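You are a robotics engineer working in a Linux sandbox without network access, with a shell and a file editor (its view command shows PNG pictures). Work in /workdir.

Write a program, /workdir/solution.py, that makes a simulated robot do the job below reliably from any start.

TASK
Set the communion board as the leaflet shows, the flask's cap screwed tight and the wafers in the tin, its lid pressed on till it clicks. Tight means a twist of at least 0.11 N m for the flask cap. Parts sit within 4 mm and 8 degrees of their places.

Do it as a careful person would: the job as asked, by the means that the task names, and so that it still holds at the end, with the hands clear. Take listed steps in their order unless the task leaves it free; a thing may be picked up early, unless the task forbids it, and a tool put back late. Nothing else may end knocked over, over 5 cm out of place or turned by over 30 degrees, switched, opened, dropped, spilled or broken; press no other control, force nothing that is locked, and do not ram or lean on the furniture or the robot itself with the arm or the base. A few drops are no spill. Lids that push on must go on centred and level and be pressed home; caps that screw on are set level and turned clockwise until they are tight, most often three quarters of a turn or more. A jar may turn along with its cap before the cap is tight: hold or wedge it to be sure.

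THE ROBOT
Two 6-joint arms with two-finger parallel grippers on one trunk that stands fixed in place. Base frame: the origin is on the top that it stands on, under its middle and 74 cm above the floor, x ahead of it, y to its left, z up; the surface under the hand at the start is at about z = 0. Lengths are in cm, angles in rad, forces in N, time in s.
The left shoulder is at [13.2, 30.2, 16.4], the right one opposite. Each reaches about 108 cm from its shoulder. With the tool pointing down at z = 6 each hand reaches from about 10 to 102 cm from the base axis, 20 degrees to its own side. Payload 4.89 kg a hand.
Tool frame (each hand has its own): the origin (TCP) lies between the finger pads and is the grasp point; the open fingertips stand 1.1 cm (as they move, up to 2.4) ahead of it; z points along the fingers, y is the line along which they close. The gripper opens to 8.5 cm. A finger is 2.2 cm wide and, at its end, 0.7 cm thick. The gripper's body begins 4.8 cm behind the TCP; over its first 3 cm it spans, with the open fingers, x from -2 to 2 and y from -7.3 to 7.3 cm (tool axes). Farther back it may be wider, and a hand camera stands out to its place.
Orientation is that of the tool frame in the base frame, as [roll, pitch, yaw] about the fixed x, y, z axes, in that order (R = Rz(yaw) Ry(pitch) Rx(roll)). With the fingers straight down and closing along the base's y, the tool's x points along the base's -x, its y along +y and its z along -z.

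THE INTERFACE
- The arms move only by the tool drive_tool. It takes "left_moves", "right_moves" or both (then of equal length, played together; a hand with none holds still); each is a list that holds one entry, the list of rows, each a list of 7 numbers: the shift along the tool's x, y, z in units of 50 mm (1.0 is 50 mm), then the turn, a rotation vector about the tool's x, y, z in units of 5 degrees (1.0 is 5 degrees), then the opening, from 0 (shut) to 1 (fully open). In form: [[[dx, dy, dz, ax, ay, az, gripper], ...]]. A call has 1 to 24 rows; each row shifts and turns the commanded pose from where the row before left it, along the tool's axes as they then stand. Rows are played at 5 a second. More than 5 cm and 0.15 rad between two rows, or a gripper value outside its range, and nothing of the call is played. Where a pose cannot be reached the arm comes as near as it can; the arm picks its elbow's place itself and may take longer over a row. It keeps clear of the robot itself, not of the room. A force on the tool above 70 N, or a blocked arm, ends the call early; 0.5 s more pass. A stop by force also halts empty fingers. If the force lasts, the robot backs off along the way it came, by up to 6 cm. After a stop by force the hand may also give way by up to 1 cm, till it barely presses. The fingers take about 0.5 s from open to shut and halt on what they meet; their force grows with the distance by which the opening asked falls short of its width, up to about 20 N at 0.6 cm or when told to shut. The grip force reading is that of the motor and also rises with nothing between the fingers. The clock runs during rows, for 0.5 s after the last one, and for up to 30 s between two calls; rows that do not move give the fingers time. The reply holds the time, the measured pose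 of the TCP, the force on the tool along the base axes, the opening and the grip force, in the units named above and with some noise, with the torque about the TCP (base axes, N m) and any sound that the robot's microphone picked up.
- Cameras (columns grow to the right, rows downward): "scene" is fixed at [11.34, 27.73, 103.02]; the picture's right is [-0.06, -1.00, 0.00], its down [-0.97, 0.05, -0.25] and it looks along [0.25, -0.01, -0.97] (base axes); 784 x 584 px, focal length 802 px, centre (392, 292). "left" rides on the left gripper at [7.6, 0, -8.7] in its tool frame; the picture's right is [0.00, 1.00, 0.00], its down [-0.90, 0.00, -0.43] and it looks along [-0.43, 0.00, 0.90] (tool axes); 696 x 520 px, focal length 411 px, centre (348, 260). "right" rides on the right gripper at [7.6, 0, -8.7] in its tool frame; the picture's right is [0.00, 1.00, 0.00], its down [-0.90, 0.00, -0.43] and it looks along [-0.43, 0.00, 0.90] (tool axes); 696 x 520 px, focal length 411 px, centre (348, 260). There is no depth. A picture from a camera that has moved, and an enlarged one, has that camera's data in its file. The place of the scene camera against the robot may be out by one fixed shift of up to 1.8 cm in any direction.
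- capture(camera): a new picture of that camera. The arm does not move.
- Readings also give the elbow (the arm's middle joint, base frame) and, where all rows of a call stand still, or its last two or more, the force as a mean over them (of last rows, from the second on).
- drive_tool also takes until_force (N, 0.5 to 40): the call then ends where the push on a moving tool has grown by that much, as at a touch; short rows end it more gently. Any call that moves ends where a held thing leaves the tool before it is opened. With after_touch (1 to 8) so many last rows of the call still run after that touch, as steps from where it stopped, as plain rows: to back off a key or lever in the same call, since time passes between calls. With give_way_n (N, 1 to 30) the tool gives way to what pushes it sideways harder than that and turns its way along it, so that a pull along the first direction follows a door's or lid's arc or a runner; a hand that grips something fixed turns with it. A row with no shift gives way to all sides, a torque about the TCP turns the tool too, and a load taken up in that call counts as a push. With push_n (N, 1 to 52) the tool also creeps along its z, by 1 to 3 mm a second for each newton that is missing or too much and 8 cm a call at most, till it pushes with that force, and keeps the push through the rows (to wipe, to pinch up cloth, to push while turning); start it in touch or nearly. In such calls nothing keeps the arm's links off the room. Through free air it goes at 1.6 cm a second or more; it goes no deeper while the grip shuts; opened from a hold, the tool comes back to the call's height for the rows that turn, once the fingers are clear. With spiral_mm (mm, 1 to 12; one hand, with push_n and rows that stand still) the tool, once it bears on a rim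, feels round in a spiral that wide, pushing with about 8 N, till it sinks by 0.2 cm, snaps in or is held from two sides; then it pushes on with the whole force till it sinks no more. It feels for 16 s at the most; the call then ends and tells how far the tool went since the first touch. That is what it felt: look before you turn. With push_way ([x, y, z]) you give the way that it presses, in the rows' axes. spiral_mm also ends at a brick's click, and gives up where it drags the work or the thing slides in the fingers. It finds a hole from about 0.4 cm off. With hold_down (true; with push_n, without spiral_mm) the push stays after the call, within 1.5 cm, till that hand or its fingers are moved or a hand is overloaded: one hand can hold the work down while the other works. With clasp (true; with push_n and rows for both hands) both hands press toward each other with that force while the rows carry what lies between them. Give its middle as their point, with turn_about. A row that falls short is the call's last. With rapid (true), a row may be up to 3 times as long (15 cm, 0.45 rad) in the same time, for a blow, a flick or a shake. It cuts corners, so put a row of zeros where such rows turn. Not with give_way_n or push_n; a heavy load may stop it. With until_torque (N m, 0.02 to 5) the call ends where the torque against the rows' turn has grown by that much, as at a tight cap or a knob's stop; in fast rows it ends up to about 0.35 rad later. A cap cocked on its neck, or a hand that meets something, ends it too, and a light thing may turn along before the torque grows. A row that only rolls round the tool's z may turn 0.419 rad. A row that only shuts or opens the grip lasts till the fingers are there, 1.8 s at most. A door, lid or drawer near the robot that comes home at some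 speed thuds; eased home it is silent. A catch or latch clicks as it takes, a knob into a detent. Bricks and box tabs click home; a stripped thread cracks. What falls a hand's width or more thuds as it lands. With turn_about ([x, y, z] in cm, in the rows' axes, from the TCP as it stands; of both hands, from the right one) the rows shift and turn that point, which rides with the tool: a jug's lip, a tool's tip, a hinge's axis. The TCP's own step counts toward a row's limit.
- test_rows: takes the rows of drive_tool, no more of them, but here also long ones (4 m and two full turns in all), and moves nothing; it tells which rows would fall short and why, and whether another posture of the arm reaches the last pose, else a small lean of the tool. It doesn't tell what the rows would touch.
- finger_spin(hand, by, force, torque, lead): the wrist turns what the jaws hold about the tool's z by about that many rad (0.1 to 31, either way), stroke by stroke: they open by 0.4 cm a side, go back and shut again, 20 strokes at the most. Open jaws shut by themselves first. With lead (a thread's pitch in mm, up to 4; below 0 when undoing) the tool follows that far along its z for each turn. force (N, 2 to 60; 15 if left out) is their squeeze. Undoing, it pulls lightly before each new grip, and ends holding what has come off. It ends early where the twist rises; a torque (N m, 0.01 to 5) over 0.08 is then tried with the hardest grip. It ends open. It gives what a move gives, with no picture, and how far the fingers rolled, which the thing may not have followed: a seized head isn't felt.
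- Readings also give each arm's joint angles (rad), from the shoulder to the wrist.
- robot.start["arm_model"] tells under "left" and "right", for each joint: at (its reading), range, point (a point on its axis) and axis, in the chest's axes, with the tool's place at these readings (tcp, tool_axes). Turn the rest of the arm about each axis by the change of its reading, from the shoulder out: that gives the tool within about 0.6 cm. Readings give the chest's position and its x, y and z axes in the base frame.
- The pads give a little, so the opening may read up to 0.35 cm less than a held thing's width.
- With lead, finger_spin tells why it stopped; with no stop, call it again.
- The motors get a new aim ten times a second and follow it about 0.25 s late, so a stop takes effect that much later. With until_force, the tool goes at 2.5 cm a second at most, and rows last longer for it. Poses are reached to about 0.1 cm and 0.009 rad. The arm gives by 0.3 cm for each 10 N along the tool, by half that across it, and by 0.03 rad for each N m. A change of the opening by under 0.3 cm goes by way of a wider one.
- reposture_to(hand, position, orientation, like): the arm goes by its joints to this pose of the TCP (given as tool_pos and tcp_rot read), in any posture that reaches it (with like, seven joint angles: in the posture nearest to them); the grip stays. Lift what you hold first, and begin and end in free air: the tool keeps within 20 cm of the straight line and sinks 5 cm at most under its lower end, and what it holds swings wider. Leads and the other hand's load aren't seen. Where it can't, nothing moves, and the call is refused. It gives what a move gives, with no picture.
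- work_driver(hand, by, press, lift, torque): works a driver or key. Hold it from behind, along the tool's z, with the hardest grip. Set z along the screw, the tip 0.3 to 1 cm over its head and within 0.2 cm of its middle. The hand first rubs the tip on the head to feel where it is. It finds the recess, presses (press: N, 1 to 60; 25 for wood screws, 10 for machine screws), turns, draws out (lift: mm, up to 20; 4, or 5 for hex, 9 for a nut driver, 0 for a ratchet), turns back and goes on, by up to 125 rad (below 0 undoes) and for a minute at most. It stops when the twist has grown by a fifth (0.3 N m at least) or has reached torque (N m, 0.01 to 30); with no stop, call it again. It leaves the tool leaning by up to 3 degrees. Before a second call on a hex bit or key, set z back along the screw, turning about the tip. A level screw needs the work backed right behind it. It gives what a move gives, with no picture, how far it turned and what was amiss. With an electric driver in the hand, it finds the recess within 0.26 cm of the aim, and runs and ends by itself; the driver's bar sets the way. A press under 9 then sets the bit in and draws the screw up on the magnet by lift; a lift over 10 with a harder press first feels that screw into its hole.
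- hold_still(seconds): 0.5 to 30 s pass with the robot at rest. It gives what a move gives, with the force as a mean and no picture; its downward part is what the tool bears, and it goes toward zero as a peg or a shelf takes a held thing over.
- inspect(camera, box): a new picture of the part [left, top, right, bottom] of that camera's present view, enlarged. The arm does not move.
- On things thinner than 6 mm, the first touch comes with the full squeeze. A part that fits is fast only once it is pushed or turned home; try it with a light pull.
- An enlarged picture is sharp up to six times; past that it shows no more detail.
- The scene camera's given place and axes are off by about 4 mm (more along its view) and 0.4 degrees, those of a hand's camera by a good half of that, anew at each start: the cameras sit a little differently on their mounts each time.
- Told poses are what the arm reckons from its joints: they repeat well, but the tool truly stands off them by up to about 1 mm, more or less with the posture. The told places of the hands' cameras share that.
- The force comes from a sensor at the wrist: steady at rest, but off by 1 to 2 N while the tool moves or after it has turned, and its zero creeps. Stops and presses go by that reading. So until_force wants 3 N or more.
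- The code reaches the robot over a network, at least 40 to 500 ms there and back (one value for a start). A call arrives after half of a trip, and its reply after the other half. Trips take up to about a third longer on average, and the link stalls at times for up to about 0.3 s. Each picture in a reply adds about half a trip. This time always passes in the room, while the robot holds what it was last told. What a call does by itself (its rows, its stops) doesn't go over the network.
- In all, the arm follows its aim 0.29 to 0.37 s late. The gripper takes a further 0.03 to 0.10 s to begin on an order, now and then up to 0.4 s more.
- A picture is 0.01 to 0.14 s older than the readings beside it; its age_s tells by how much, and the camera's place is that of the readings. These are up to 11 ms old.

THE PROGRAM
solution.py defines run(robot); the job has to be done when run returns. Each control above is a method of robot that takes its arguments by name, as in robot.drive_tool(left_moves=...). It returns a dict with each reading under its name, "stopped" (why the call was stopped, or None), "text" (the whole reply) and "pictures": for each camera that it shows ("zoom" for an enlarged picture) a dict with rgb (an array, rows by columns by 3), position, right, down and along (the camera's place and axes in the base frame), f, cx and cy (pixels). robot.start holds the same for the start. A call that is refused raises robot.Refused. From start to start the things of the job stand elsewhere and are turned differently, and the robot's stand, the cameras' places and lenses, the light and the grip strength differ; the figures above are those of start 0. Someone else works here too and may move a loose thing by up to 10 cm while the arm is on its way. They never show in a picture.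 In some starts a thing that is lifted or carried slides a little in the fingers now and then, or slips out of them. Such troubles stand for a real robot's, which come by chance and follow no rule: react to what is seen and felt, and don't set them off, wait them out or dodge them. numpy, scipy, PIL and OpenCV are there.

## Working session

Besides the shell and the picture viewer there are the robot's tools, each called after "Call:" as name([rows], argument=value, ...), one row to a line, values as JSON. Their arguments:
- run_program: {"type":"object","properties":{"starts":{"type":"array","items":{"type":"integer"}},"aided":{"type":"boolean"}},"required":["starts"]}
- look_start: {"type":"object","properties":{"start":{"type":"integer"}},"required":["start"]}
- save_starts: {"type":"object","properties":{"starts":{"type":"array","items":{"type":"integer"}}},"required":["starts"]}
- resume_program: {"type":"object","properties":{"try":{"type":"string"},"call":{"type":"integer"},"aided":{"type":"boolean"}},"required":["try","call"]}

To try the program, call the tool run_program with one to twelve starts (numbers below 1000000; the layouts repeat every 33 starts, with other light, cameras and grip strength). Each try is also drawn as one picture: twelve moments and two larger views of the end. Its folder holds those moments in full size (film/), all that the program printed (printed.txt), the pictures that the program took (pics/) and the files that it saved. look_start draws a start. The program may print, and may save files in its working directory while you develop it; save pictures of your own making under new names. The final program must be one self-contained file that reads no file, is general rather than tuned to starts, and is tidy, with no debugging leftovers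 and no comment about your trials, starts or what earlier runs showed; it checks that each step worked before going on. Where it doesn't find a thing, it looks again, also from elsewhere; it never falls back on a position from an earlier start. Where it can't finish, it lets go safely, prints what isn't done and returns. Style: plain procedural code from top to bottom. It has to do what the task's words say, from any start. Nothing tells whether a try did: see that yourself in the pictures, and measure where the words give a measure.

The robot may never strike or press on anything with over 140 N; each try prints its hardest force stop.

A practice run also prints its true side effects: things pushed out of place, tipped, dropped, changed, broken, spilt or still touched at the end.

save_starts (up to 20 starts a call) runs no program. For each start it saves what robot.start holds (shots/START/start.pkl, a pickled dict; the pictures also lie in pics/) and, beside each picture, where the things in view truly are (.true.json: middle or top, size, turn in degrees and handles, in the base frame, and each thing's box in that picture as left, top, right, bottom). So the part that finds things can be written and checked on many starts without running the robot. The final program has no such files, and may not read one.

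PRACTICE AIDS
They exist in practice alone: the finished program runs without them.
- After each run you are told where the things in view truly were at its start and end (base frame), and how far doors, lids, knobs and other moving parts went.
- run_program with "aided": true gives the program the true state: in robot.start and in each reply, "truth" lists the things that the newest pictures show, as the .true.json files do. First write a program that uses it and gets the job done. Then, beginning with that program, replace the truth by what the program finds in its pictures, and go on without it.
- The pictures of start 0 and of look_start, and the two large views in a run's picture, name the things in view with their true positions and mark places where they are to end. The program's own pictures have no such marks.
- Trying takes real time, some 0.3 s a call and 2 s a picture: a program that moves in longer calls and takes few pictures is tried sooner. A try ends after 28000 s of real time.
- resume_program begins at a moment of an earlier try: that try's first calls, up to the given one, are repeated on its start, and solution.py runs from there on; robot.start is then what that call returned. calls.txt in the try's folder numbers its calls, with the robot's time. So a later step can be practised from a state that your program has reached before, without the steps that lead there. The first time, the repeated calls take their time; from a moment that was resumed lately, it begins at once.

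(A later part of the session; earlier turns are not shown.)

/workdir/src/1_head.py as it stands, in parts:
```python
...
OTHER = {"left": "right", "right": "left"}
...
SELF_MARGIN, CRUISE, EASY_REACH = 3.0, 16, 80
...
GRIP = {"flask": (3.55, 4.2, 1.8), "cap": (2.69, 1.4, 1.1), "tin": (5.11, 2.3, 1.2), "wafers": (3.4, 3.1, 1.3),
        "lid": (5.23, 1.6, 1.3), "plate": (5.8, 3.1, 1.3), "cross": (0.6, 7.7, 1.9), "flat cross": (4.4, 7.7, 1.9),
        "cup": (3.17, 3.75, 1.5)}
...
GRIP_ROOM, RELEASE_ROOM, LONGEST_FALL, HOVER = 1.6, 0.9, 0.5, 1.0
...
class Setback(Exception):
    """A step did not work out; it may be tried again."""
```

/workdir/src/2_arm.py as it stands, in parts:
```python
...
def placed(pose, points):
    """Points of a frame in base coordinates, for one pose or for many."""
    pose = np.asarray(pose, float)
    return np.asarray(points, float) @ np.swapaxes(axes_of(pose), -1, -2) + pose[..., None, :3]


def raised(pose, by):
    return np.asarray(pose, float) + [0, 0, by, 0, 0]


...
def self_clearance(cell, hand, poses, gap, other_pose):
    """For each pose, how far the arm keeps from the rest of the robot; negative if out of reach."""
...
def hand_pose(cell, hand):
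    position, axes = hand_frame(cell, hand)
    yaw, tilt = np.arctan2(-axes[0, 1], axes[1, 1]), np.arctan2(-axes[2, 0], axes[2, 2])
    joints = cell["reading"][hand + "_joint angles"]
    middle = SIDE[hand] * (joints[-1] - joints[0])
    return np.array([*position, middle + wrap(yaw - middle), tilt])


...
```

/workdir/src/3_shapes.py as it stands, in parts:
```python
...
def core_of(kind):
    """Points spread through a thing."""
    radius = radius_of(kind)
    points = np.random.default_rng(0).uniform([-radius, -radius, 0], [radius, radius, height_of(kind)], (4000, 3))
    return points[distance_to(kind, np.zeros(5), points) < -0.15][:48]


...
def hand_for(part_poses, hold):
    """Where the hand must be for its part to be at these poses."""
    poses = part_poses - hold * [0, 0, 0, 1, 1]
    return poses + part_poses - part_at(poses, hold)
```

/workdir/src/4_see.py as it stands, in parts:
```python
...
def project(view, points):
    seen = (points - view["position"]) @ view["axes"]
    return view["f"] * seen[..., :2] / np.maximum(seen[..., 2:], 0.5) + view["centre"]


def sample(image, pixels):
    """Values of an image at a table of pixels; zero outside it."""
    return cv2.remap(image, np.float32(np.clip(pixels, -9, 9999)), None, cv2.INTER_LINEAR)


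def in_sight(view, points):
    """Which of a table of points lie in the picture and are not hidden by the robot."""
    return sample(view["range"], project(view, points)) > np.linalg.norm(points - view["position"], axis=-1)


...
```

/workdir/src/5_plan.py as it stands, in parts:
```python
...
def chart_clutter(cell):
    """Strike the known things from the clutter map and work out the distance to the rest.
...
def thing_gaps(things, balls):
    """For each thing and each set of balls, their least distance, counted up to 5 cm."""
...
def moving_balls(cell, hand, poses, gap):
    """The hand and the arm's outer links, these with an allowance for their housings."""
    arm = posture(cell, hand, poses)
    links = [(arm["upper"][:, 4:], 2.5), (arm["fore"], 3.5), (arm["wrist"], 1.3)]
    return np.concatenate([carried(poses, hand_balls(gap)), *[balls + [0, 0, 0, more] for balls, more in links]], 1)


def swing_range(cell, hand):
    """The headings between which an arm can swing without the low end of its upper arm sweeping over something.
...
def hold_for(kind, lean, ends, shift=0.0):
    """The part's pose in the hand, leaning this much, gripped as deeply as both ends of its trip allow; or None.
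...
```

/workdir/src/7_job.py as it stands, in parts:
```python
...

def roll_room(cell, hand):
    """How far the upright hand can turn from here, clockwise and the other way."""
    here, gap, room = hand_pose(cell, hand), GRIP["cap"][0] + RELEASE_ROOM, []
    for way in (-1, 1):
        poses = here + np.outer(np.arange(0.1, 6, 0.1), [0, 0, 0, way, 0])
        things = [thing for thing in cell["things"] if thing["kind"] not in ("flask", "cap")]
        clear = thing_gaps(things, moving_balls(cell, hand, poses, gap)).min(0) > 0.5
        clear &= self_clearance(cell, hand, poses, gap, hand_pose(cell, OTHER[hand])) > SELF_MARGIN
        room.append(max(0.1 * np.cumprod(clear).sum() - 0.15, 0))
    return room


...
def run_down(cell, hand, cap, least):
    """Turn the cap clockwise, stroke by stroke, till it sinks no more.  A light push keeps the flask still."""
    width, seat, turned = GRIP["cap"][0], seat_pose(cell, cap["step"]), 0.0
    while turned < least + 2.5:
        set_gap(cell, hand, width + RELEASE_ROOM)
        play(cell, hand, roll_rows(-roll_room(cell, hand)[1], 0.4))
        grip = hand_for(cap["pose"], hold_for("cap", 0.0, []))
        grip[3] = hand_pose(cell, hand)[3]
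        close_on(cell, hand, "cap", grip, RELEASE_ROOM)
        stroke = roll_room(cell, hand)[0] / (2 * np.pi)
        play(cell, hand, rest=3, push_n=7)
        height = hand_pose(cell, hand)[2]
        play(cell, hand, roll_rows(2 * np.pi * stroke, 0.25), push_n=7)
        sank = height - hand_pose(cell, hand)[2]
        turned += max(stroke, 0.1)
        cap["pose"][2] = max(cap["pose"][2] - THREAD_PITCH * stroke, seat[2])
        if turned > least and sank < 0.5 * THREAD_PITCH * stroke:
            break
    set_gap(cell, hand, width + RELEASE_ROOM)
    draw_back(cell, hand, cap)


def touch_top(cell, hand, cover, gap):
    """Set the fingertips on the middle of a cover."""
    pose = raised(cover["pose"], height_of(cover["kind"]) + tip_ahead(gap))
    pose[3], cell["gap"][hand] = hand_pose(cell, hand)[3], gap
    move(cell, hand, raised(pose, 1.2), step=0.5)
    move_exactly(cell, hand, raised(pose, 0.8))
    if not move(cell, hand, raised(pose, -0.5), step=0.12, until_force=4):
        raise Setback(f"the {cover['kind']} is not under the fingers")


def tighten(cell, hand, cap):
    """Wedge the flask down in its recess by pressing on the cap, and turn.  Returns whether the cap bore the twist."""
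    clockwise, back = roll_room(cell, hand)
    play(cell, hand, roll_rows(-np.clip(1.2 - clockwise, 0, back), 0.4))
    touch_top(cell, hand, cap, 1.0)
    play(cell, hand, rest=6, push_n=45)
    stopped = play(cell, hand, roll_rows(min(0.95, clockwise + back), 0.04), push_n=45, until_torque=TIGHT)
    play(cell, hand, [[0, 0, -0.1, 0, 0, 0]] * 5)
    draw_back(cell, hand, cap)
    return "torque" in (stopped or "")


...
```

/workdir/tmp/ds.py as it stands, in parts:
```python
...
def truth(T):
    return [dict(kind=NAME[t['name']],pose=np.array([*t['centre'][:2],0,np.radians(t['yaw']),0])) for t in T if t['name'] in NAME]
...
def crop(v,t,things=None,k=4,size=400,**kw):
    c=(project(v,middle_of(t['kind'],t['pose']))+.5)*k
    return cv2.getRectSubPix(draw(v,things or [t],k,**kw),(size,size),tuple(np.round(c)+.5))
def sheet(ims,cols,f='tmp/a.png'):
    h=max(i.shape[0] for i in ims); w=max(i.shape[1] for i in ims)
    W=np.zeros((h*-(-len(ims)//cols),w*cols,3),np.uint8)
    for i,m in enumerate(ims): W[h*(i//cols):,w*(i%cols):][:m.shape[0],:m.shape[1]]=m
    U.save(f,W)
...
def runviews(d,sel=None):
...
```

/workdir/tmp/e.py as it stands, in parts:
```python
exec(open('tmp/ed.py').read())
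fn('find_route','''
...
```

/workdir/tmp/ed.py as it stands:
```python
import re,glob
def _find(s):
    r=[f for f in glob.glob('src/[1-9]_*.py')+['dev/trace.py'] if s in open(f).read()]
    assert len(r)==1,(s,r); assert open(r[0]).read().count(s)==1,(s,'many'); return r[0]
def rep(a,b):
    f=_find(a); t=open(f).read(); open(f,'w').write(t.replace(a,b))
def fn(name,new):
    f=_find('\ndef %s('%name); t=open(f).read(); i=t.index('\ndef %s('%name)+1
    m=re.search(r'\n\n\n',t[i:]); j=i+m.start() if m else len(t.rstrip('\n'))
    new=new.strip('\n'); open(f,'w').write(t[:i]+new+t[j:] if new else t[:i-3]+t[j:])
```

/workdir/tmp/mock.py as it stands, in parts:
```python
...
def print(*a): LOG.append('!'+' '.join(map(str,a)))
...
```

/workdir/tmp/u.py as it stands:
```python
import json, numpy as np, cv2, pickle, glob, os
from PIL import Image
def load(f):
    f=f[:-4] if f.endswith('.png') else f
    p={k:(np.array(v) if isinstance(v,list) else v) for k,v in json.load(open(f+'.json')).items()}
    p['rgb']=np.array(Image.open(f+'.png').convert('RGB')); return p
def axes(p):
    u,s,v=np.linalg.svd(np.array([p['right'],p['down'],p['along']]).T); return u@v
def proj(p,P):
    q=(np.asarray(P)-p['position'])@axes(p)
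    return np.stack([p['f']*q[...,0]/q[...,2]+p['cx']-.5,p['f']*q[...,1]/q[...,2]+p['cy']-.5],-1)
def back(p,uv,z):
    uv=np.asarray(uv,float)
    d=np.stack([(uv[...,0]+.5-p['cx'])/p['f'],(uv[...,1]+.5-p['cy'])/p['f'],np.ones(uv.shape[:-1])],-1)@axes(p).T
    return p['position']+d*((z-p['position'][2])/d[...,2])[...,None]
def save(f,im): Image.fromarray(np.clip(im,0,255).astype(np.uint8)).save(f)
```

```bash
cd /workdir && grep -n "" runs/033_start109/log.txt | sed -n '/do_step (.cap/,$p' | head -60 | cut -c1-170; python -c "
import pickle,numpy as np
P=pickle.load(open('runs/033_start109/data.pkl','rb'))
for p in P:
    t=[(x['name'][-5:],x['centre'],x['yaw'],x['tilt']) for x in p['truth'] or [] if 'flask' in x['name']]
    if t and 55<p['call']<2900: print(p['call'],p['by'],t)
"; ls runs/033_start109; cat runs/033_start109/printed.txt | tail -20
```

```text
31:[62 101] == do_step ('cap', (-9.2, 3.0), 7.4, 8.6)
32:[62 101] plan 0.1s cap[36.04 29.99 -0.    0.   -0.  ] right cost 1.6 pick [36.04 29.99  2.69  0.79  0.  ] park 0.83 
33:[65 105]   see cap [-0.01  0.01 -0.   -0.  ] 0.82/2.2 
34:[65 105]   see board [-0.03 -0.03  0.   -0.  ] 0.02/0.0 NO
35:[65 105]   see plate [-0.07 -0.02  0.    0.  ] 0.56/0.6 
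36:[65 105]   see tin [-0.02 -0.05  0.    0.  ] 0.73/2.2 
37:[68 107]     r {'until_force': 6} [36.08, 30.01, 2.77] F [0.1, 0.5, -0.1] Tz 0.02 g 4.29   
38:[73 114]   hold G cap [ 0.05  0.05 -0.    0.    0.  ] 0.82 gap 2.68
39:[79 120]   hold C cap [ 0.  0. -0.  0.  0.] 0.82 gap 2.68
40:[79 120]   see board [ 0.    0.   -0.01  0.  ] 0.79/0.5 
41:[82 123]   landing [28.54 20.12 10.7   1.82  0.  ]
42:[83 123]     r {'until_force': 4} [28.53, 20.12, 10.73] F [0.1, -0.3, 0.4] Tz 0.02 g 2.68 touch  
43:[86 129]   see cap [-0.02 -0.05 -0.   -0.  ] 0.85/2.0 
44:[89 133]     r {'until_force': 6} [28.5, 20.12, 10.56] F [0.0, -0.3, 0.2] Tz 0.03 g 3.56   
45:[94 140]     r {'push_n': 7} [28.49, 20.16, 10.74] F [-0.9, -0.7, 9.0] Tz -0.01 g 2.68   
46:[95 142]     r {'push_n': 7} [28.49, 20.17, 10.74] F [-0.9, -0.9, 6.9] Tz -0.02 g 2.68   
47:[98 145]     r {'until_force': 6} [28.46, 20.07, 10.35] F [-0.5, -0.2, 0.2] Tz 0.0 g 3.59   
48:[103 151]     r {'push_n': 7} [28.48, 20.15, 10.62] F [-0.6, -1.3, 6.9] Tz 0.0 g 2.68   
49:[104 153]     r {'push_n': 7} [28.48, 20.16, 10.62] F [-0.6, -1.3, 7.1] Tz -0.01 g 2.68   
50:[107 156]     r {'until_force': 6} [28.51, 20.16, 10.35] F [-0.1, 0.2, -0.2] Tz 0.01 g 3.59   
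51:[112 162]     r {'push_n': 7} [28.47, 20.12, 10.63] F [-0.9, -1.2, 8.5] Tz -0.02 g 2.68   
52:[113 164]     r {'push_n': 7} [28.48, 20.14, 10.64] F [-1.0, -0.9, 6.6] Tz 0.0 g 2.68   
53:[116 168]     r {'until_force': 6} [28.48, 20.15, 10.35] F [0.4, 0.2, 0.2] Tz 0.01 g 3.59   
54:[121 174]     r {'push_n': 7} [28.48, 20.16, 10.61] F [-0.8, -1.4, 8.9] Tz 0.0 g 2.68   
55:[122 175]     r {'push_n': 7} [28.49, 20.17, 10.62] F [-0.9, -1.4, 7.0] Tz -0.01 g 2.68   
56:[125 179]     r {'until_force': 6} [28.5, 20.15, 10.41] F [0.1, -0.2, 0.2] Tz 0.0 g 3.59   
57:[130 185]     r {'push_n': 7} [28.46, 20.11, 10.66] F [-1.2, -1.4, 8.8] Tz 0.01 g 2.68   
58:[131 186]     r {'push_n': 7} [28.47, 20.12, 10.66] F [-0.9, -1.3, 6.9] Tz 0.0 g 2.68   
59:[134 190]     r {'until_force': 6} [28.49, 20.14, 10.36] F [0.1, -0.2, 0.3] Tz 0.0 g 3.59   
60:[139 196]     r {'push_n': 7} [28.52, 20.16, 10.73] F [-0.9, -1.3, 8.8] Tz 0.0 g 2.68   
61:[140 197]     r {'push_n': 7} [28.51, 20.14, 10.73] F [-0.3, -0.8, 6.2] Tz 0.01 g 2.68   
62:[143 201]     r {'until_force': 6} [28.48, 20.08, 10.37] F [0.2, -0.2, -0.3] Tz 0.0 g 3.59   
63:[148 207]     r {'push_n': 7} [28.53, 20.17, 10.75] F [-0.2, -0.4, 8.1] Tz 0.0 g 2.68   
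64:[149 208]     r {'push_n': 7} [28.55, 20.2, 10.75] F [-0.6, -1.2, 6.5] Tz 0.0 g 2.68   
65:[152 212]     r {'until_force': 6} [28.42, 20.16, 10.35] F [0.1, 0.2, 0.4] Tz 0.02 g 3.59   
66:[157 218]     r {'push_n': 7} [28.51, 20.21, 10.73] F [-0.4, -1.5, 8.6] Tz 0.02 g 2.68   
67:[158 220]     r {'push_n': 7} [28.52, 20.22, 10.73] F [-0.5, -1.4, 6.7] Tz 0.02 g 2.68   
68:[161 224]     r {'until_force': 6} [28.43, 20.14, 10.34] F [-0.1, 0.3, 0.3] Tz 0.0 g 3.59   
69:[166 230]     r {'push_n': 7} [28.44, 20.16, 10.75] F [-0.8, -1.1, 8.8] Tz 0.0 g 2.68   
70:[167 231]     r {'push_n': 7} [28.45, 20.17, 10.75] F [-0.6, -1.0, 7.1] Tz 0.0 g 2.68   
71:[170 235]     r {'until_force': 6} [28.53, 20.16, 10.37] F [0.1, 0.1, -0.2] Tz 0.02 g 3.59   
72:[175 241]     r {'push_n': 7} [28.57, 20.18, 10.67] F [-0.9, -1.1, 8.9] Tz 0.01 g 2.68   
73:[176 242]     r {'push_n': 7} [28.55, 20.15, 10.67] F [0.3, 0.3, 6.0] Tz 0.02 g 2.68   
74:[179 246]     r {'until_force': 6} [28.47, 20.09, 10.36] F [0.1, 0.1, 0.1] Tz 0.01 g 3.59   
75:[184 252]     r {'push_n': 7} [28.49, 20.14, 10.67] F [-0.7, -0.8, 7.1] Tz -0.01 g 2.68   
76:[185 253]     r {'push_n': 7} [28.49, 20.14, 10.67] F [-0.7, -0.7, 7.0] Tz 0.0 g 2.68   
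77:[188 257]     r {'until_force': 6} [28.48, 20.13, 10.37] F [0.4, 0.3, 0.3] Tz 0.01 g 3.59   
78:[191 261]     r {'push_n': 7} [28.48, 20.17, 10.67] F [-1.4, -0.7, 8.6] Tz 0.0 g 2.68   
79:[192 262]     r {'push_n': 7} [28.49, 20.18, 10.67] F [-1.1, -1.2, 6.7] Tz -0.01 g 2.68   
80:[195 266]     r {'until_force': 6} [28.5, 20.15, 10.36] F [0.2, -0.2, 0.0] Tz -0.01 g 3.59   
81:[200 272]     r {'push_n': 7} [28.49, 20.18, 10.68] F [-1.2, -0.8, 7.2] Tz 0.0 g 2.68   
82:[201 273]     r {'push_n': 7} [28.49, 20.18, 10.68] F [-1.2, -0.8, 7.1] Tz 0.0 g 2.68   
83:[204 277]     r {'until_force': 6} [28.49, 20.16, 10.38] F [0.4, -0.3, 0.1] Tz -0.02 g 3.59   
84:[207 281]     r {'push_n': 7} [28.49, 20.2, 10.66] F [-0.5, -1.3, 7.0] Tz 0.0 g 2.68   
85:[208 282]     r {'push_n': 7} [28.49, 20.2, 10.66] F [-0.6, -1.5, 6.8] Tz 0.0 g 2.68   
86:[211 286]     r {'until_force': 6} [28.43, 20.12, 10.36] F [0.4, 0.1, 0.2] Tz 0.02 g 3.59   
87:[216 292]     r {'push_n': 7} [28.52, 20.16, 10.66] F [-0.5, -0.8, 8.9] Tz 0.01 g 2.68   
88:[217 293]     r {'push_n': 7} [28.51, 20.15, 10.66] F [-0.5, -0.5, 6.7] Tz 0.01 g 2.68   
89:[220 297]     r {'until_force': 6} [28.46, 20.05, 10.38] F [0.1, -0.1, 0.1] Tz 0.01 g 3.59   
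90:[225 303]     r {'push_n': 7} [28.48, 20.13, 10.67] F [-1.3, -1.5, 8.7] Tz -0.03 g 2.68   
62 make_trip [('flask', [28.5, 20.1, 4.7], 12.0, 0), ('k cap', [36.1, 30.0, 0.8], 127.0, 0)]
65 pick_up [('flask', [28.5, 20.1, 4.7], 12.0, 0), ('k cap', [36.1, 30.0, 0.8], 127.0, 0)]
73 pick_up [('flask', [28.5, 20.1, 4.7], 12.0, 0), ('k cap', [36.0, 30.0, 0.8], 126.0, 0)]
79 line_up [('flask', [28.5, 20.1, 4.7], 12.0, 0), ('k cap', [28.3, 20.2, 10.3], -174.0, 0)]
86 make_trip [('flask', [28.5, 20.1, 4.7], 12.0, 0), ('k cap', [28.5, 20.1, 8.8], -174.0, 0)]
504 look_with [('flask', [28.6, 20.3, 4.7], 11.0, 0), ('k cap', [28.6, 20.3, 8.7], 24.0, 0)]
507 fasten [('flask', [28.6, 20.3, 4.7], 11.0, 0), ('k cap', [28.6, 20.3, 8.7], 24.0, 0)]
939 look_with [('flask', [28.7, 20.3, 4.7], 6.0, 0), ('k cap', [28.7, 20.3, 8.6], -145.0, 0)]
942 fasten [('flask', [28.7, 20.3, 4.7], 6.0, 0), ('k cap', [28.7, 20.3, 8.6], -145.0, 0)]
1385 look_with [('flask', [28.7, 20.4, 4.7], 5.0, 0), ('k cap', [28.7, 20.4, 8.5], 52.0, 0)]
1388 fasten [('flask', [28.7, 20.4, 4.7], 5.0, 0), ('k cap', [28.7, 20.4, 8.5], 52.0, 0)]
1918 look_with [('flask', [28.8, 20.4, 4.7], 0.0, 0), ('k cap', [28.8, 20.4, 8.5], -60.0, 0)]
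1921 fasten [('flask', [28.8, 20.4, 4.7], 0.0, 0), ('k cap', [28.8, 20.4, 8.5], -60.0, 0)]
2244 look_with [('flask', [28.8, 20.5, 4.7], -2.0, 0), ('k cap', [28.8, 20.5, 8.4], -115.0, 0)]
2247 fasten [('flask', [28.8, 20.5, 4.7], -2.0, 0), ('k cap', [28.8, 20.5, 8.4], -115.0, 0)]
2574 look_with [('flask', [28.8, 20.5, 4.7], -2.0, 0), ('k cap', [28.8, 20.5, 8.4], -115.0, 0)]
2577 fasten [('flask', [28.8, 20.5, 4.7], -2.0, 0), ('k cap', [28.8, 20.5, 8.4], -115.0, 0)]
2837 look_with [('flask', [28.9, 20.5, 4.7], -2.0, 0), ('k cap', [28.9, 20.5, 8.4], -116.0, 0)]
2843 pick_up [('flask', [28.9, 20.5, 4.7], -2.0, 0), ('k cap', [28.9, 20.5, 8.4], -116.0, 0)]
2851 pick_up [('flask', [28.9, 20.5, 4.7], -2.0, 0), ('k cap', [28.9, 20.5, 8.4], -116.0, 0)]
2865 look_with [('flask', [28.9, 20.5, 4.7], -2.0, 0), ('k cap', [28.9, 20.5, 8.4], -116.0, 0)]
2871 look_with [('flask', [28.9, 20.5, 4.7], -2.0, 0), ('k cap', [28.9, 20.5, 8.4], -116.0, 0)]
2875 pick_up [('flask', [28.9, 20.5, 4.7], -2.0, 0), ('k cap', [28.9, 20.5, 8.4], -116.0, 0)]
2883 pick_up [('flask', [28.9, 20.5, 4.7], -2.0, 0), ('k cap', [28.9, 20.5, 8.4], -116.0, 0)]
2892 line_up [('flask', [28.9, 20.5, 4.7], -2.0, 0), ('k cap', [28.9, 20.5, 8.4], -116.0, 0)]
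2897 make_trip [('flask', [28.9, 20.5, 4.7], -2.0, 0), ('k cap', [28.9, 20.5, 8.4], -116.0, 0)]
calls.txt
data.pkl
fails.pkl
film
film.png
log.txt
pics
printed.txt
solution.py
Setback: the cap does not come tight.
Setback: the cap does not come tight.
Setback: the cap does not come tight.
Setback: the cap is not under the fingers.
Setback: the cap is not under the fingers.
Setback: the cap is not under the fingers.
Setback: the cap is not under the fingers.
Setback: the tin slipped out of the fingers.
Setback: the plate is not where it was.
Not done: cap.
```

```bash
cd /workdir && sed -n '/^def hand_pose/,$p' src/2_arm.py | sed -n 1,130p
```

```text
def hand_pose(cell, hand):
    position, axes = hand_frame(cell, hand)
    yaw, tilt = np.arctan2(-axes[0, 1], axes[1, 1]), np.arctan2(-axes[2, 0], axes[2, 2])
    joints = cell["reading"][hand + "_joint angles"]
    middle = SIDE[hand] * (joints[-1] - joints[0])
    return np.array([*position, middle + wrap(yaw - middle), tilt])


def heading_of(cell, hand):
    return -SIDE[hand] * cell["reading"][hand + "_joint angles"][0]


def finger_gap(cell, hand):
    return cell["reading"][hand + "_finger_gap"]


def is_holding(cell, hand):
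    """Whether something keeps the fingers from closing as far as they were told to."""
    return finger_gap(cell, hand) > max(cell["gap"][hand] + 0.13, 0.3)


def steps_to(start, goal, step=4.0, turn=0.135):
    """Evenly spaced poses from start (left out) to goal."""
    change = np.asarray(goal, float) - start
    count = int(np.ceil(max(np.linalg.norm(change[:3]) / step, np.linalg.norm(change[3:]) / turn, 1)))
    return list(np.linspace(start, goal, count + 1)[1:])


def rows_through(cell, hand, poses):
    """Rows that take the hand from where it is measured to be through these poses."""
    position, axes = hand_frame(cell, hand)
    axes, rows = axes @ TOOL_TO_HAND, []
    for pose in poses:
        goal = axes_of(pose) @ TOOL_TO_HAND
        shift, turn = axes.T @ (pose[:3] - position), Rotation.from_matrix(axes.T @ goal).as_rotvec(degrees=True)
        count = 1 if rows else int(np.linalg.norm(turn) / 8.5) + 1
        rows += [np.append(shift, turn) / 5 / count] * count
        position, axes = pose[:3], goal
    return rows


def moves_for(cell, hand, rows):
    opening = min(1.0, cell["gap"][hand] / WIDE_OPEN)
    return {hand + "_moves": [[[float(value) for value in (*row, opening)] for row in rows]]}


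def play(cell, hand, rows=(), rest=0, **options):
    """Play rows and then some that stand still.  Returns why the motion was stopped, or None."""
    rows = list(rows) + [[0] * 6] * rest
    for first in range(0, len(rows), 24):
        try:
            reply = cell["robot"].drive_tool(**moves_for(cell, hand, rows[first:first + 24]), **options)
        except cell["robot"].Refused as refusal:
            raise Setback(f"a move was refused ({refusal})") from None
        cell["reading"] = reply
        cell["heard"] += str(reply.get("heard") or "")
        if reply["stopped"]:
            return reply["stopped"]
        if "out of reach" in reply["text"]:
            raise Setback(f"the {hand} arm fell short of a pose")
    return None


def move(cell, hand, goal, step=4.0, rest=1, **options):
    """Go straight to a pose."""
    return play(cell, hand, rows_through(cell, hand, steps_to(hand_pose(cell, hand), goal, step)), rest, **options)


def move_exactly(cell, hand, goal):
    """Go straight to a pose nearby and take out what the joints' slack leaves over."""
    for _ in range(3):
        position, axes = hand_frame(cell, hand)
        if np.linalg.norm(position - goal[:3]) < 0.035 and np.abs(axes - axes_of(goal)).max() < 0.004:
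            return
        if move(cell, hand, goal, step=2.0):
            raise Setback("a short move was stopped")


def set_gap(cell, hand, gap):
    cell["gap"][hand] = min(gap, WIDE_OPEN)
    play(cell, hand, rest=3)


def robot_agrees(cell, hand, poses):
    """Ask the robot whether it can go through these poses."""
    picks = np.unique(np.linspace(len(poses) - 1, 0, 22).round().astype(int))
    rows = rows_through(cell, hand, [poses[index] for index in picks])
    try:
        return "fall short" not in cell["robot"].test_rows(**moves_for(cell, hand, rows))["text"]
    except cell["robot"].Refused:
        return False
```

```bash
cd /workdir && cat > tmp/q1.py <<'E'
exec(open('tmp/ds.py').read())
P=pickle.load(open('runs/033_start109/data.pkl','rb'))
p=[p for p in P if p['call']==86][0]; cell=p['cell']; chart_clutter(cell) if False else None
here=hand_pose(cell,'right'); print(here, hand_pose(cell,'left'), swing_range(cell,'left'))
for z in (here[2],10.7,10.35):
    poses=here+np.outer(np.arange(-3,3.1,0.5),[0,0,0,1,0]); poses[:,2]=z
    print(z,self_clearance(cell,'right',poses,3.6,hand_pose(cell,'left')))
    things=[t for t in cell['things'] if t['kind'] not in('flask','cap')]
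    print('  ',thing_gaps(things,moving_balls(cell,'right',poses,3.6)).min(0))
E
python tmp/q1.py; sed -n 1,100p src/2_arm.py; sed -n 90,100p runs/033_start109/calls.txt | cut -c1-250
```

```text
[28.52  20.07  14.14   1.828 -0.003] [38.14  57.37  63.98   0.837 -0.   ] [np.float64(-3.0), np.float64(0.834)]
14.14 [ 2.895  2.235  4.215  4.093  3.802  4.418  6.186  7.459  6.227  4.472  3.794 -9.     4.323]
   [5. 5. 5. 5. 5. 5. 5. 5. 5. 5. 5. 5. 5.]
10.7 [ 1.025  0.225  2.57   3.168  2.742  3.595  5.937  6.095  6.027  3.664  2.735 -9.     2.695]
   [5. 5. 5. 5. 5. 5. 5. 5. 5. 5. 5. 5. 5.]
10.35 [ 0.885  0.071  2.449  3.096  2.667  3.526  5.941  5.99   5.987  3.596  2.66  -9.     2.575]
   [5. 5. 5. 5. 5. 5. 5. 5. 5. 5. 5. 5. 5.]


# ---------------------------------------------------------------- geometry

def wrap(angle):
    return (angle + np.pi) % (2 * np.pi) - np.pi


def axes_of(pose):
    """The rotation matrix of a pose, or of each of many."""
    pose = np.asarray(pose, float)
    c, s, ct, st = np.cos(pose[..., 3]), np.sin(pose[..., 3]), np.cos(pose[..., 4]), np.sin(pose[..., 4])
    columns = [[c * ct, s * ct, -st], [-s, c, 0 * c], [c * st, s * st, ct]]
    return np.stack([np.stack(column, -1) for column in columns], -1)


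def placed(pose, points):
    """Points of a frame in base coordinates, for one pose or for many."""
    pose = np.asarray(pose, float)
    return np.asarray(points, float) @ np.swapaxes(axes_of(pose), -1, -2) + pose[..., None, :3]


def raised(pose, by):
    return np.asarray(pose, float) + [0, 0, by, 0, 0]


def beads(start, end, radius, count):
    """A capsule as a row of balls [x, y, z, radius]."""
    centres = np.linspace(*np.broadcast_arrays(start, end), count, axis=-2)
    return np.concatenate([centres, np.full(centres.shape[:-1] + (1,), radius)], -1)


def ball_gap(one, two):
    """The least distance between two sets of balls."""
    apart = np.linalg.norm(one[..., :, None, :3] - two[..., None, :, :3], axis=-1)
    return (apart - one[..., :, None, 3] - two[..., None, :, 3]).min(axis=(-1, -2))


# ---------------------------------------------------------------- model of the arms

def tip_ahead(gap):
    """How far the fingertips stand ahead of the TCP; they swing forward as they close."""
    return 2.45 - 5.715 * (1 - np.sqrt(1 - (gap / 11.43 - 0.087) ** 2))


def hand_balls(gap):
    """The gripper and its camera as balls in the hand's frame."""
    tip, half = -tip_ahead(gap), gap / 2
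    links = [(0.75, half + 0.32, tip + along, 0.4) for along in (0.37, 1.3, 2.3, 3.3)]
    links += [(0.0, half + 0.32, tip + 0.37, 0.4), (0.5, half + 0.7, tip + 2.3, 0.7),
              (0.7, half + 1.3, tip + 4.0, 0.8), (0.7, half + 2.4, tip + 5.2, 0.8),
              (0.7, 4.0 + 0.3 * gap, 5.0 + 0.2 * gap, 0.9), (0.7, 5.5 + 0.1 * gap, 7.3 + 0.2 * gap, 0.9),
              (1.2, half + 1.0, tip + 4.9, 0.8), (1.2, half / 2 + 1.3, tip + 7.2, 0.8)]
    fingers = [(a * x, b * y, z, r) for x, y, z, r in links for a in (-1, 1) for b in (-1, 1)]
    body = [(0, -1.5, 6.8, 2.0), (0, 1.5, 6.8, 2.0), (0, 0, 10.8, 4.0), (0, 0, 14.0, 4.0),
            (-8.0, 0, 9.7, 2.1), (-5.0, 0, 10.6, 1.4)]
    return np.array(fingers + body)


def carried(poses, balls):
    """Balls of a frame in base coordinates, for each pose."""
    centres = placed(poses, balls[:, :3])
    return np.concatenate([centres, np.broadcast_to(balls[:, 3:], centres.shape[:-1] + (1,))], -1)


def posture(cell, hand, poses):
    """Solve the arm, elbow up, for many poses: its main angles and its links as balls."""
    side, base = SIDE[hand], cell["base"][hand]
    axes = axes_of(poses)
    back = axes[:, :, 2]
    wrist = poses[:, :3] + TOOL_LENGTH * back
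    span = np.hypot(*(wrist - base)[:, :2].T)
    heading = np.arctan2(wrist[:, 1] - base[1], wrist[:, 0] - base[0])
    heading = wrap(heading + side * np.arcsin(WRIST_OFFSET / np.maximum(span, WRIST_OFFSET)))
    ahead = np.stack([np.cos(heading), np.sin(heading), 0 * heading], -1)
    aside = side * np.cross(ahead, UP)
    link = side * np.cross(back, aside)
    bend = np.linalg.norm(link, axis=1)
    link /= np.maximum(bend, 1e-6)[:, None]
    knuckle = wrist - WRIST_LINK * link
    out, high = ((knuckle - base) * ahead).sum(1), knuckle[:, 2] - base[2]
    fold = np.arccos(np.clip((out ** 2 + high ** 2 - UPPER_ARM ** 2 - FOREARM ** 2) / (2 * UPPER_ARM * FOREARM), -1, 1))
    lift = np.arctan2(out, high) - np.arctan2(FOREARM * np.sin(fold), UPPER_ARM + FOREARM * np.cos(fold))
    roll = np.arctan2((np.cross(link, axes[:, :, 0]) * back).sum(1), (link * axes[:, :, 0]).sum(1))
    elbow = base + UPPER_ARM * (np.sin(lift)[:, None] * ahead + np.cos(lift)[:, None] * UP)
    foot = base + 0 * ahead
    return {
        "ok": ((span > WRIST_OFFSET + 4) & (fold > 0.42) & (fold < 2.76) & (bend > 0.35)
               & (abs(roll) < ROLL_LIMIT) & (abs(heading) < HEADING_LIMIT)),
        "heading": heading, "roll": roll,
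        "column": np.concatenate([beads(foot - 15 * UP, foot - 10.5 * UP, 7.2, 3),
                                  beads(foot - 7 * UP, foot + 2 * UP, 6.2, 4)], 1),
        "shoulder": beads(base + 3.8 * aside, base + 15.8 * aside, 6.0, 5),
        "upper": np.concatenate([beads(base + 13.8 * aside, elbow + 13.8 * aside, 5.0, 9),
                                 beads(elbow + 2.7 * aside, elbow + 14.7 * aside, 5.5, 3)], 1),
        "fore": beads(elbow + 0.7 * aside, knuckle - 12.7 * aside, 3.8, 9),
        "wrist": np.concatenate([beads(knuckle - 14.7 * aside, knuckle - 4 * aside, 4.0, 4),
                                 beads(knuckle - link, wrist + link, 4.0, 4),
                                 beads(wrist + 2 * back, wrist - 7 * back, 4.0, 3)], 1),
    }
90 136.4 s drive_tool
91 137.5 s drive_tool
92 138.6 s drive_tool
93 140.2 s drive_tool
94 141.5 s drive_tool
95 142.4 s drive_tool
96 144.4 s drive_tool
97 145.3 s drive_tool
98 146.4 s drive_tool
99 147.6 s drive_tool
100 148.7 s drive_tool
```

```bash
cd /workdir && cat > tmp/e1.py <<'E'
exec(open('tmp/ed.py').read())
fn('roll_room','''
def roll_room(cell, hand, cap):
    """How far the hand can turn, clockwise and the other way, both here and down on the cap."""
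    here, gap, room = hand_pose(cell, hand), GRIP["cap"][0] + RELEASE_ROOM, []
    things = [thing for thing in cell["things"] if thing["kind"] not in ("flask", "cap")]
    drop = hand_for(cap["pose"], hold_for("cap", 0.0, []))[2] - here[2]
    for way in (-1, 1):
        poses = here + np.outer(np.arange(0, 6, 0.1), [0, 0, 0, way, 0])
        clear = thing_gaps(things, moving_balls(cell, hand, raised(poses, drop), gap)).min(0) > 0.5
        for up in (0, drop):
            apart = self_clearance(cell, hand, raised(poses, up), gap, hand_pose(cell, OTHER[hand]))
            clear &= apart > min(SELF_MARGIN, apart[0] - 0.05)
        room.append(max(0.1 * np.cumprod(clear).sum() - 0.25, 0))
    if sum(room) < 0.5:
        cell["shunned"][hand].append(here)
        raise Setback("there is no room to turn the cap")
    return room
''')
rep("-roll_room(cell, hand)[1]","-roll_room(cell, hand, cap)[1]")
rep("roll_room(cell, hand)[0]","roll_room(cell, hand, cap)[0]")
rep("clockwise, back = roll_room(cell, hand)","clockwise, back = roll_room(cell, hand, cap)")
rep("raised(pose, -0.5), step=0.12","raised(pose, -0.8), step=0.12")
E
python tmp/e1.py; sed -n '/^def self_clearance/,/^def hand_frame/p' src/2_arm.py; grep -n "" runs/033_start101/log.txt | sed -n 1,60p | cut -c1-250
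```

```text
def self_clearance(cell, hand, poses, gap, other_pose):
    """For each pose, how far the arm keeps from the rest of the robot; negative if out of reach."""
    arm = posture(cell, hand, poses)
    gripper = carried(poses, hand_balls(gap) + [0, 0, 0, 0.4])
    other = posture(cell, OTHER[hand], other_pose[None])
    fixed = np.concatenate([links_of(other, "column", "shoulder", "upper", "fore", "wrist")[0],
                            carried(other_pose, np.array([[0, 0, 3, 6.0], [-2, 0, 10, 8.0]])),
                            *[beads(a, b, r, int(np.linalg.norm(np.subtract(a, b)) / 4) + 2) for a, b, r in TRUNK]])
    outer = np.concatenate([arm["wrist"], gripper], 1)
    room = np.minimum.reduce([ball_gap(outer, links_of(arm, "column", "shoulder", "upper")),
                              ball_gap(gripper, arm["fore"]),
                              ball_gap(np.concatenate([outer, links_of(arm, "upper", "fore")], 1), fixed)])
    return np.where(arm["ok"], room, -9.0)


def park_pose(cell, hand, heading):
    """The hand held high above everything, the arm facing this way."""
    pose = [*cell["base"][hand][:2], 0, heading, 0]
    return np.array([*placed(pose, [[33, -SIDE[hand] * WRIST_OFFSET, 64]])[0], heading, 0])


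# ---------------------------------------------------------------- driving the arms

def hand_frame(cell, hand):
1:[0 0] == survey
2:[34 52]   see board [ 0.13  0.38 -0.02 -0.  ] 0.85/2.2 
3:[34 52]   see board [-0.14 -0.04 -0.06 -0.  ] 0.82/1.9 
4:[34 52]   see board [-0.39  0.38 -0.06 -0.  ] 0.84/1.9 
5:[34 52] calib right [0.21 0.23 0.07] [ 0.01 -0.08 -0.16] [30.21 17.03 -0.01  4.68 -0.  ]
6:[34 52]    cand flask 0.00 0.52/5.3(33,37)
7:[34 52]    cand cap 0.00 0.82/9.9(15,19) 0.62/0.7(0,64) 0.54/0.6(1,73)
8:[34 52]    cand tin 0.00 0.72/5.2(44,36) 0.50/3.3(43,45) 0.29/2.7(23,53)
9:[34 52]    cand wafers 0.00 0.20/2.9(24,51) 0.19/3.0(44,46) 0.17/3.7(20,44)
10:[34 52]    cand lid 0.00 0.67/3.7(20,44) 0.15/9.0(16,18) 0.11/0.5(-1,64)
11:[34 52]    cand plate 0.00 0.80/3.2(43,45) 0.41/5.1(44,36) 0.30/2.2(30,-14)
12:[34 52]    cand cross 0.00 0.63/4.3(18,32)
13:[34 52]    cand cup 0.00 0.63/5.7(44,18) 0.62/6.3(45,10) 0.54/5.6(47,29) 0.53/2.8(23,52) 0.53/4.4(43,3) 0.40/5.2(45,35)
14:[34 52] stock 10.8s 10 views cap[15.48 19.03 -0.   -0.01  0.  ] plate[43.26 45.13  0.   -0.03 -0.  ] tin[44.26 36.5   0.   -0.02 -0.  ] lid[20.09 44.37 -0.    0.    0.  ] cup[43.53 18.    0.   -0.01  0.  ] cross[18.03 31.55 -0.    1.75 -0.  ] cup[
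15:[34 52] == search ['wafers']
16:[38 74]    cand wafers 0.00 0.21/4.5(20,44) 0.20/3.5(24,51) 0.11/1.7(54,-8)
17:[38 74] stock 0.4s 11 views missing ['wafers']
18:[41 77]    cand wafers 0.00 0.26/5.1(21,44) 0.23/4.3(24,51) 0.11/1.7(54,-8)
19:[41 77]    cand wafers 1.57 0.27/1.8(55,-9) 0.26/5.4(21,46) 0.25/4.2(22,54)
20:[41 77] stock 4.6s 12 views missing ['wafers']
21:[41 77]   route right [34.  42.  28.   2.6 -0.2] None 0.0s
22:[42 77]   test_rows: right hand would fall short: row 7, 8, 9 (row 7: the arm would meet the other arm; short by 0.7 cm and 0.017 rad; no clear posture reaches the last pose from here; it does with the tool turned by [-0.
23:[43 77]   test_rows: right hand would fall short: row 9 (row 9: the arm would meet the other arm; short by 1.8 cm and 0.052 rad; no clear posture reaches the last pose from here; it does with the tool turned by [-0.192, 0
24:[44 77]   test_rows: right hand would fall short: row 9 (row 9: the arm would meet the other arm; short by 1.9 cm and 0.052 rad; no clear posture reaches the last pose from here; it does with the tool turned by [-0.192, 0
25:[45 77]   test_rows: right hand would fall short: row 10 (row 10: the arm would meet the other arm; short by 2.0 cm and 0.035 rad; no clear posture reaches the last pose from here; it does with the tool turned by [-0.192,
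26:[45 77]   route right [16.   18.   31.    1.57  0.  ] None 0.5s
27:[51 88]    cand wafers 0.00 0.26/6.2(21,44) 0.26/5.2(24,51) 0.11/1.7(54,-8)
28:[51 88]    cand wafers 1.57 0.28/5.0(22,54) 0.27/1.8(55,-9) 0.22/6.9(21,42)
29:[51 88] stock 4.6s 13 views missing ['wafers']
30:[54 95]    cand wafers 0.00 0.26/6.4(24,51) 0.19/7.7(22,44) 0.11/1.7(54,-8)
31:[54 95]    cand wafers 1.57 0.28/6.1(22,54) 0.27/1.8(55,-9) 0.23/7.7(20,46)
32:[54 95] stock 5.3s 14 views missing ['wafers']
33:[58 108]   route left [36. 52. 32.  0.  0.] None 0.2s
34:[58 108]   route left [54. 50. 32.  0.  0.] None 0.2s
35:[58 108]   route left [36.  46.  32.  -2.2  0. ] None 0.2s
36:[62 117]    cand wafers 0.00 0.24/7.1(24,51) 0.18/8.4(22,44) 0.11/1.7(54,-8)
37:[62 117]    cand wafers 1.57 0.27/6.9(22,54) 0.27/1.8(55,-9) 0.21/8.5(20,46)
38:[62 117] stock 4.7s 15 views missing ['wafers']
39:[62 117]   route left [30.  58.  32.  -1.6  0. ] None 0.2s
40:[70 138]    cand wafers 0.00 0.24/7.1(24,51) 0.21/8.9(21,44) 0.11/1.7(54,-8)
41:[70 138]    cand wafers 1.57 0.27/6.9(22,54) 0.27/1.8(55,-9) 0.20/9.2(21,46)
42:[70 138] stock 5.1s 16 views missing ['wafers']
43:[74 155]    cand wafers 0.00 0.24/7.1(24,51) 0.21/8.9(21,44)
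44:[74 155]    cand wafers 1.57 0.27/6.9(22,54) 0.20/9.2(21,46) 0.17/2.7(55,-13)
45:[74 155] stock 4.6s 17 views missing ['wafers']
46:[78 168]    cand wafers 0.00 0.24/7.1(24,51)
47:[78 168]    cand wafers 1.57 0.27/6.9(22,54) 0.25/3.7(55,-9) 0.21/3.8(55,-12)
48:[78 168] stock 5.5s 18 views missing ['wafers']
49:[81 177]    cand wafers 0.00 0.24/7.1(24,51) 0.16/9.0(21,44)
50:[81 177]    cand wafers 1.57 0.27/6.9(22,54) 0.20/9.2(20,46) 0.19/1.9(53,-20)
51:[81 177] stock 5.8s 18 views missing ['wafers']
52:[84 186]    cand wafers 0.00 0.24/7.5(24,51)
53:[84 186]    cand wafers 1.57 0.26/7.2(22,54) 0.19/9.6(21,46) 0.15/0.4(-9,57)
54:[84 186] stock 5.9s 18 views missing ['wafers']
55:[87 195]    cand wafers 0.00 0.25/7.6(24,51) 0.18/9.6(20,44)
56:[87 195]    cand wafers 1.57 0.28/7.4(22,54) 0.24/9.5(21,46) 0.14/2.7(56,-12)
57:[87 195] stock 5.6s 18 views missing ['wafers']
58:[90 204]    cand wafers 0.00 0.24/7.8(24,51) 0.23/9.8(21,44)
59:[90 204]    cand wafers 1.57 0.28/7.6(22,54) 0.25/9.7(21,46) 0.14/2.7(56,-12)
60:[90 204] stock 6.0s 18 views missing ['wafers']
```

```bash
cd /workdir && cat > tmp/q2.py <<'E'
exec(open('tmp/ds.py').read())
V=runviews('runs/033_start101',lambda p:p['call']<60)
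T=truth([t for v in V for t in v['truth']]); w=[t for t in T if t['kind']=='wafers'][0]
ims=[]
for v in V:
    c=placed(w['pose'],core_of('wafers'))
    if in_sight(v,c[None]).mean()>.5:
        px=project(v,c); rgb=sample(np.float32(v['rgb']),px[None])[0]
        soft=np.log(rgb+8); tint=soft[:,::2]-soft[:,1:2]
        g=v['cell']['greens'][v['camera']]; tt=np.arange(-0.35,0.15,0.005)[list(np.unravel_index(g.argmax(),g.shape))]+.0025
        print(v['call'],v['camera'],np.median(rgb,0),np.median(tint,0)-tt,tt,[ (k,round(float(sample(v[k],px[None]).mean()),2)) for k in ('cream','silver')])
        ims.append(crop(v,w,k=3,size=300))
sheet(ims,4)
U.save('tmp/b.png',V[4]['rgb'])
E
python tmp/q2.py
```

```text
11 right [156.272 145.054 112.91 ] [ 0.149 -0.084] [-0.077 -0.152] [('cream', 0.69), ('silver', 0.44)]
14 right [218.057 205.816 172.643] [ 0.136 -0.02 ] [-0.077 -0.152] [('cream', 0.31), ('silver', 0.58)]
17 right [211.715 199.745 168.788] [ 0.133 -0.017] [-0.077 -0.152] [('cream', 0.33), ('silver', 0.6)]
20 right [196.037 184.268 152.498] [ 0.136 -0.028] [-0.077 -0.152] [('cream', 0.23), ('silver', 0.56)]
23 right [191.509 179.713 146.868] [ 0.139 -0.04 ] [-0.077 -0.152] [('cream', 0.52), ('silver', 0.52)]
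38 right [188.393 176.118 143.174] [ 0.14  -0.045] [-0.077 -0.152] [('cream', 0.33), ('silver', 0.5)]
41 right [208.145 196.237 164.988] [ 0.133 -0.017] [-0.077 -0.152] [('cream', 0.29), ('silver', 0.6)]
51 right [119.068 108.269  79.759] [ 0.157 -0.123] [-0.077 -0.152] [('cream', 0.38), ('silver', 0.35)]
54 right [188.824 176.605 144.859] [ 0.138 -0.036] [-0.077 -0.152] [('cream', 0.25), ('silver', 0.52)]
```

View /workdir/tmp/b.png

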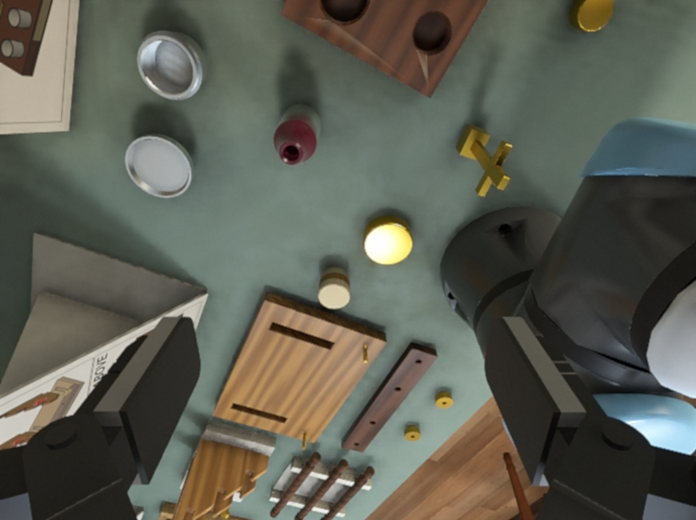

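Call:
save_starts(starts=[1000,1001,1002,1003,1004,1005,1006,1007,1008,1009,1010,1011,1012,1013,1014,1015,1016,1017,1018,1019])

```text
shots/1000: start.pkl, pics/000_scene.true.json, pics/000_right.true.json, pics/000_left.true.json
shots/1001: start.pkl, pics/000_scene.true.json, pics/000_right.true.json, pics/000_left.true.json
shots/1002: start.pkl, pics/000_scene.true.json, pics/000_right.true.json, pics/000_left.true.json
shots/1003: start.pkl, pics/000_scene.true.json, pics/000_right.true.json, pics/000_left.true.json
shots/1004: start.pkl, pics/000_scene.true.json, pics/000_right.true.json, pics/000_left.true.json
shots/1005: start.pkl, pics/000_scene.true.json, pics/000_right.true.json, pics/000_left.true.json
shots/1006: start.pkl, pics/000_scene.true.json, pics/000_right.true.json, pics/000_left.true.json
shots/1007: start.pkl, pics/000_scene.true.json, pics/000_right.true.json, pics/000_left.true.json
shots/1008: start.pkl, pics/000_scene.true.json, pics/000_right.true.json, pics/000_left.true.json
shots/1009: start.pkl, pics/000_scene.true.json, pics/000_right.true.json, pics/000_left.true.json
shots/1010: start.pkl, pics/000_scene.true.json, pics/000_right.true.json, pics/000_left.true.json
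shots/1011: start.pkl, pics/000_scene.true.json, pics/000_right.true.json, pics/000_left.true.json
shots/1012: start.pkl, pics/000_scene.true.json, pics/000_right.true.json, pics/000_left.true.json
shots/1013: start.pkl, pics/000_scene.true.json, pics/000_right.true.json, pics/000_left.true.json
shots/1014: start.pkl, pics/000_scene.true.json, pics/000_right.true.json, pics/000_left.true.json
shots/1015: start.pkl, pics/000_scene.true.json, pics/000_right.true.json, pics/000_left.true.json
shots/1016: start.pkl, pics/000_scene.true.json, pics/000_right.true.json, pics/000_left.true.json
shots/1017: start.pkl, pics/000_scene.true.json, pics/000_right.true.json, pics/000_left.true.json
shots/1018: start.pkl, pics/000_scene.true.json, pics/000_right.true.json, pics/000_left.true.json
shots/1019: start.pkl, pics/000_scene.true.json, pics/000_right.true.json, pics/000_left.true.json
```

```bash
cd /workdir && ls runs | sed 's/_start.*//' | uniq -c | tr '\n' ' '; cat tmp/u.py; df -h /workdir | tail -1
```

```text
      1 003       1 004       1 005       1 006       1 007       1 008       1 009       1 010       1 011       1 012       6 013       1 014       1 015       4 016       1 017       1 018       8 019       1 020       1 021       1 022       1 023       6 024       6 025       1 026       1 027       8 028       8 029       2 030       6 031       6 032      10 033 import json, numpy as np, cv2, pickle, glob, os
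from PIL import Image
def load(f):
    f=f[:-4] if f.endswith('.png') else f
    p={k:(np.array(v) if isinstance(v,list) else v) for k,v in json.load(open(f+'.json')).items()}
    p['rgb']=np.array(Image.open(f+'.png').convert('RGB')); return p
def axes(p):
    u,s,v=np.linalg.svd(np.array([p['right'],p['down'],p['along']]).T); return u@v
def proj(p,P):
    q=(np.asarray(P)-p['position'])@axes(p)
    return np.stack([p['f']*q[...,0]/q[...,2]+p['cx']-.5,p['f']*q[...,1]/q[...,2]+p['cy']-.5],-1)
def back(p,uv,z):
    uv=np.asarray(uv,float)
    d=np.stack([(uv[...,0]+.5-p['cx'])/p['f'],(uv[...,1]+.5-p['cy'])/p['f'],np.ones(uv.shape[:-1])],-1)@axes(p).T
    return p['position']+d*((z-p['position'][2])/d[...,2])[...,None]
def save(f,im): Image.fromarray(np.clip(im,0,255).astype(np.uint8)).save(f)
/dev/vda        252G  6.1G   76G   8% /
```

Call:
save_starts(starts=[1020,1021,1022,1023,1024,1025,1026,1027,1028,1029,1030,1031,1032,1033,1034,1035,1036,1037,1038,1039])

```text
shots/1020: start.pkl, pics/000_scene.true.json, pics/000_right.true.json, pics/000_left.true.json
shots/1021: start.pkl, pics/000_scene.true.json, pics/000_right.true.json, pics/000_left.true.json
shots/1022: start.pkl, pics/000_scene.true.json, pics/000_right.true.json, pics/000_left.true.json
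shots/1023: start.pkl, pics/000_scene.true.json, pics/000_right.true.json, pics/000_left.true.json
shots/1024: start.pkl, pics/000_scene.true.json, pics/000_right.true.json, pics/000_left.true.json
shots/1025: start.pkl, pics/000_scene.true.json, pics/000_right.true.json, pics/000_left.true.json
shots/1026: start.pkl, pics/000_scene.true.json, pics/000_right.true.json, pics/000_left.true.json
shots/1027: start.pkl, pics/000_scene.true.json, pics/000_right.true.json, pics/000_left.true.json
shots/1028: start.pkl, pics/000_scene.true.json, pics/000_right.true.json, pics/000_left.true.json
shots/1029: start.pkl, pics/000_scene.true.json, pics/000_right.true.json, pics/000_left.true.json
shots/1030: start.pkl, pics/000_scene.true.json, pics/000_right.true.json, pics/000_left.true.json
shots/1031: start.pkl, pics/000_scene.true.json, pics/000_right.true.json, pics/000_left.true.json
shots/1032: start.pkl, pics/000_scene.true.json, pics/000_right.true.json, pics/000_left.true.json
shots/1033: start.pkl, pics/000_scene.true.json, pics/000_right.true.json, pics/000_left.true.json
shots/1034: start.pkl, pics/000_scene.true.json, pics/000_right.true.json, pics/000_left.true.json
shots/1035: start.pkl, pics/000_scene.true.json, pics/000_right.true.json, pics/000_left.true.json
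shots/1036: start.pkl, pics/000_scene.true.json, pics/000_right.true.json, pics/000_left.true.json
shots/1037: start.pkl, pics/000_scene.true.json, pics/000_right.true.json, pics/000_left.true.json
shots/1038: start.pkl, pics/000_scene.true.json, pics/000_right.true.json, pics/000_left.true.json
shots/1039: start.pkl, pics/000_scene.true.json, pics/000_right.true.json, pics/000_left.true.json
```

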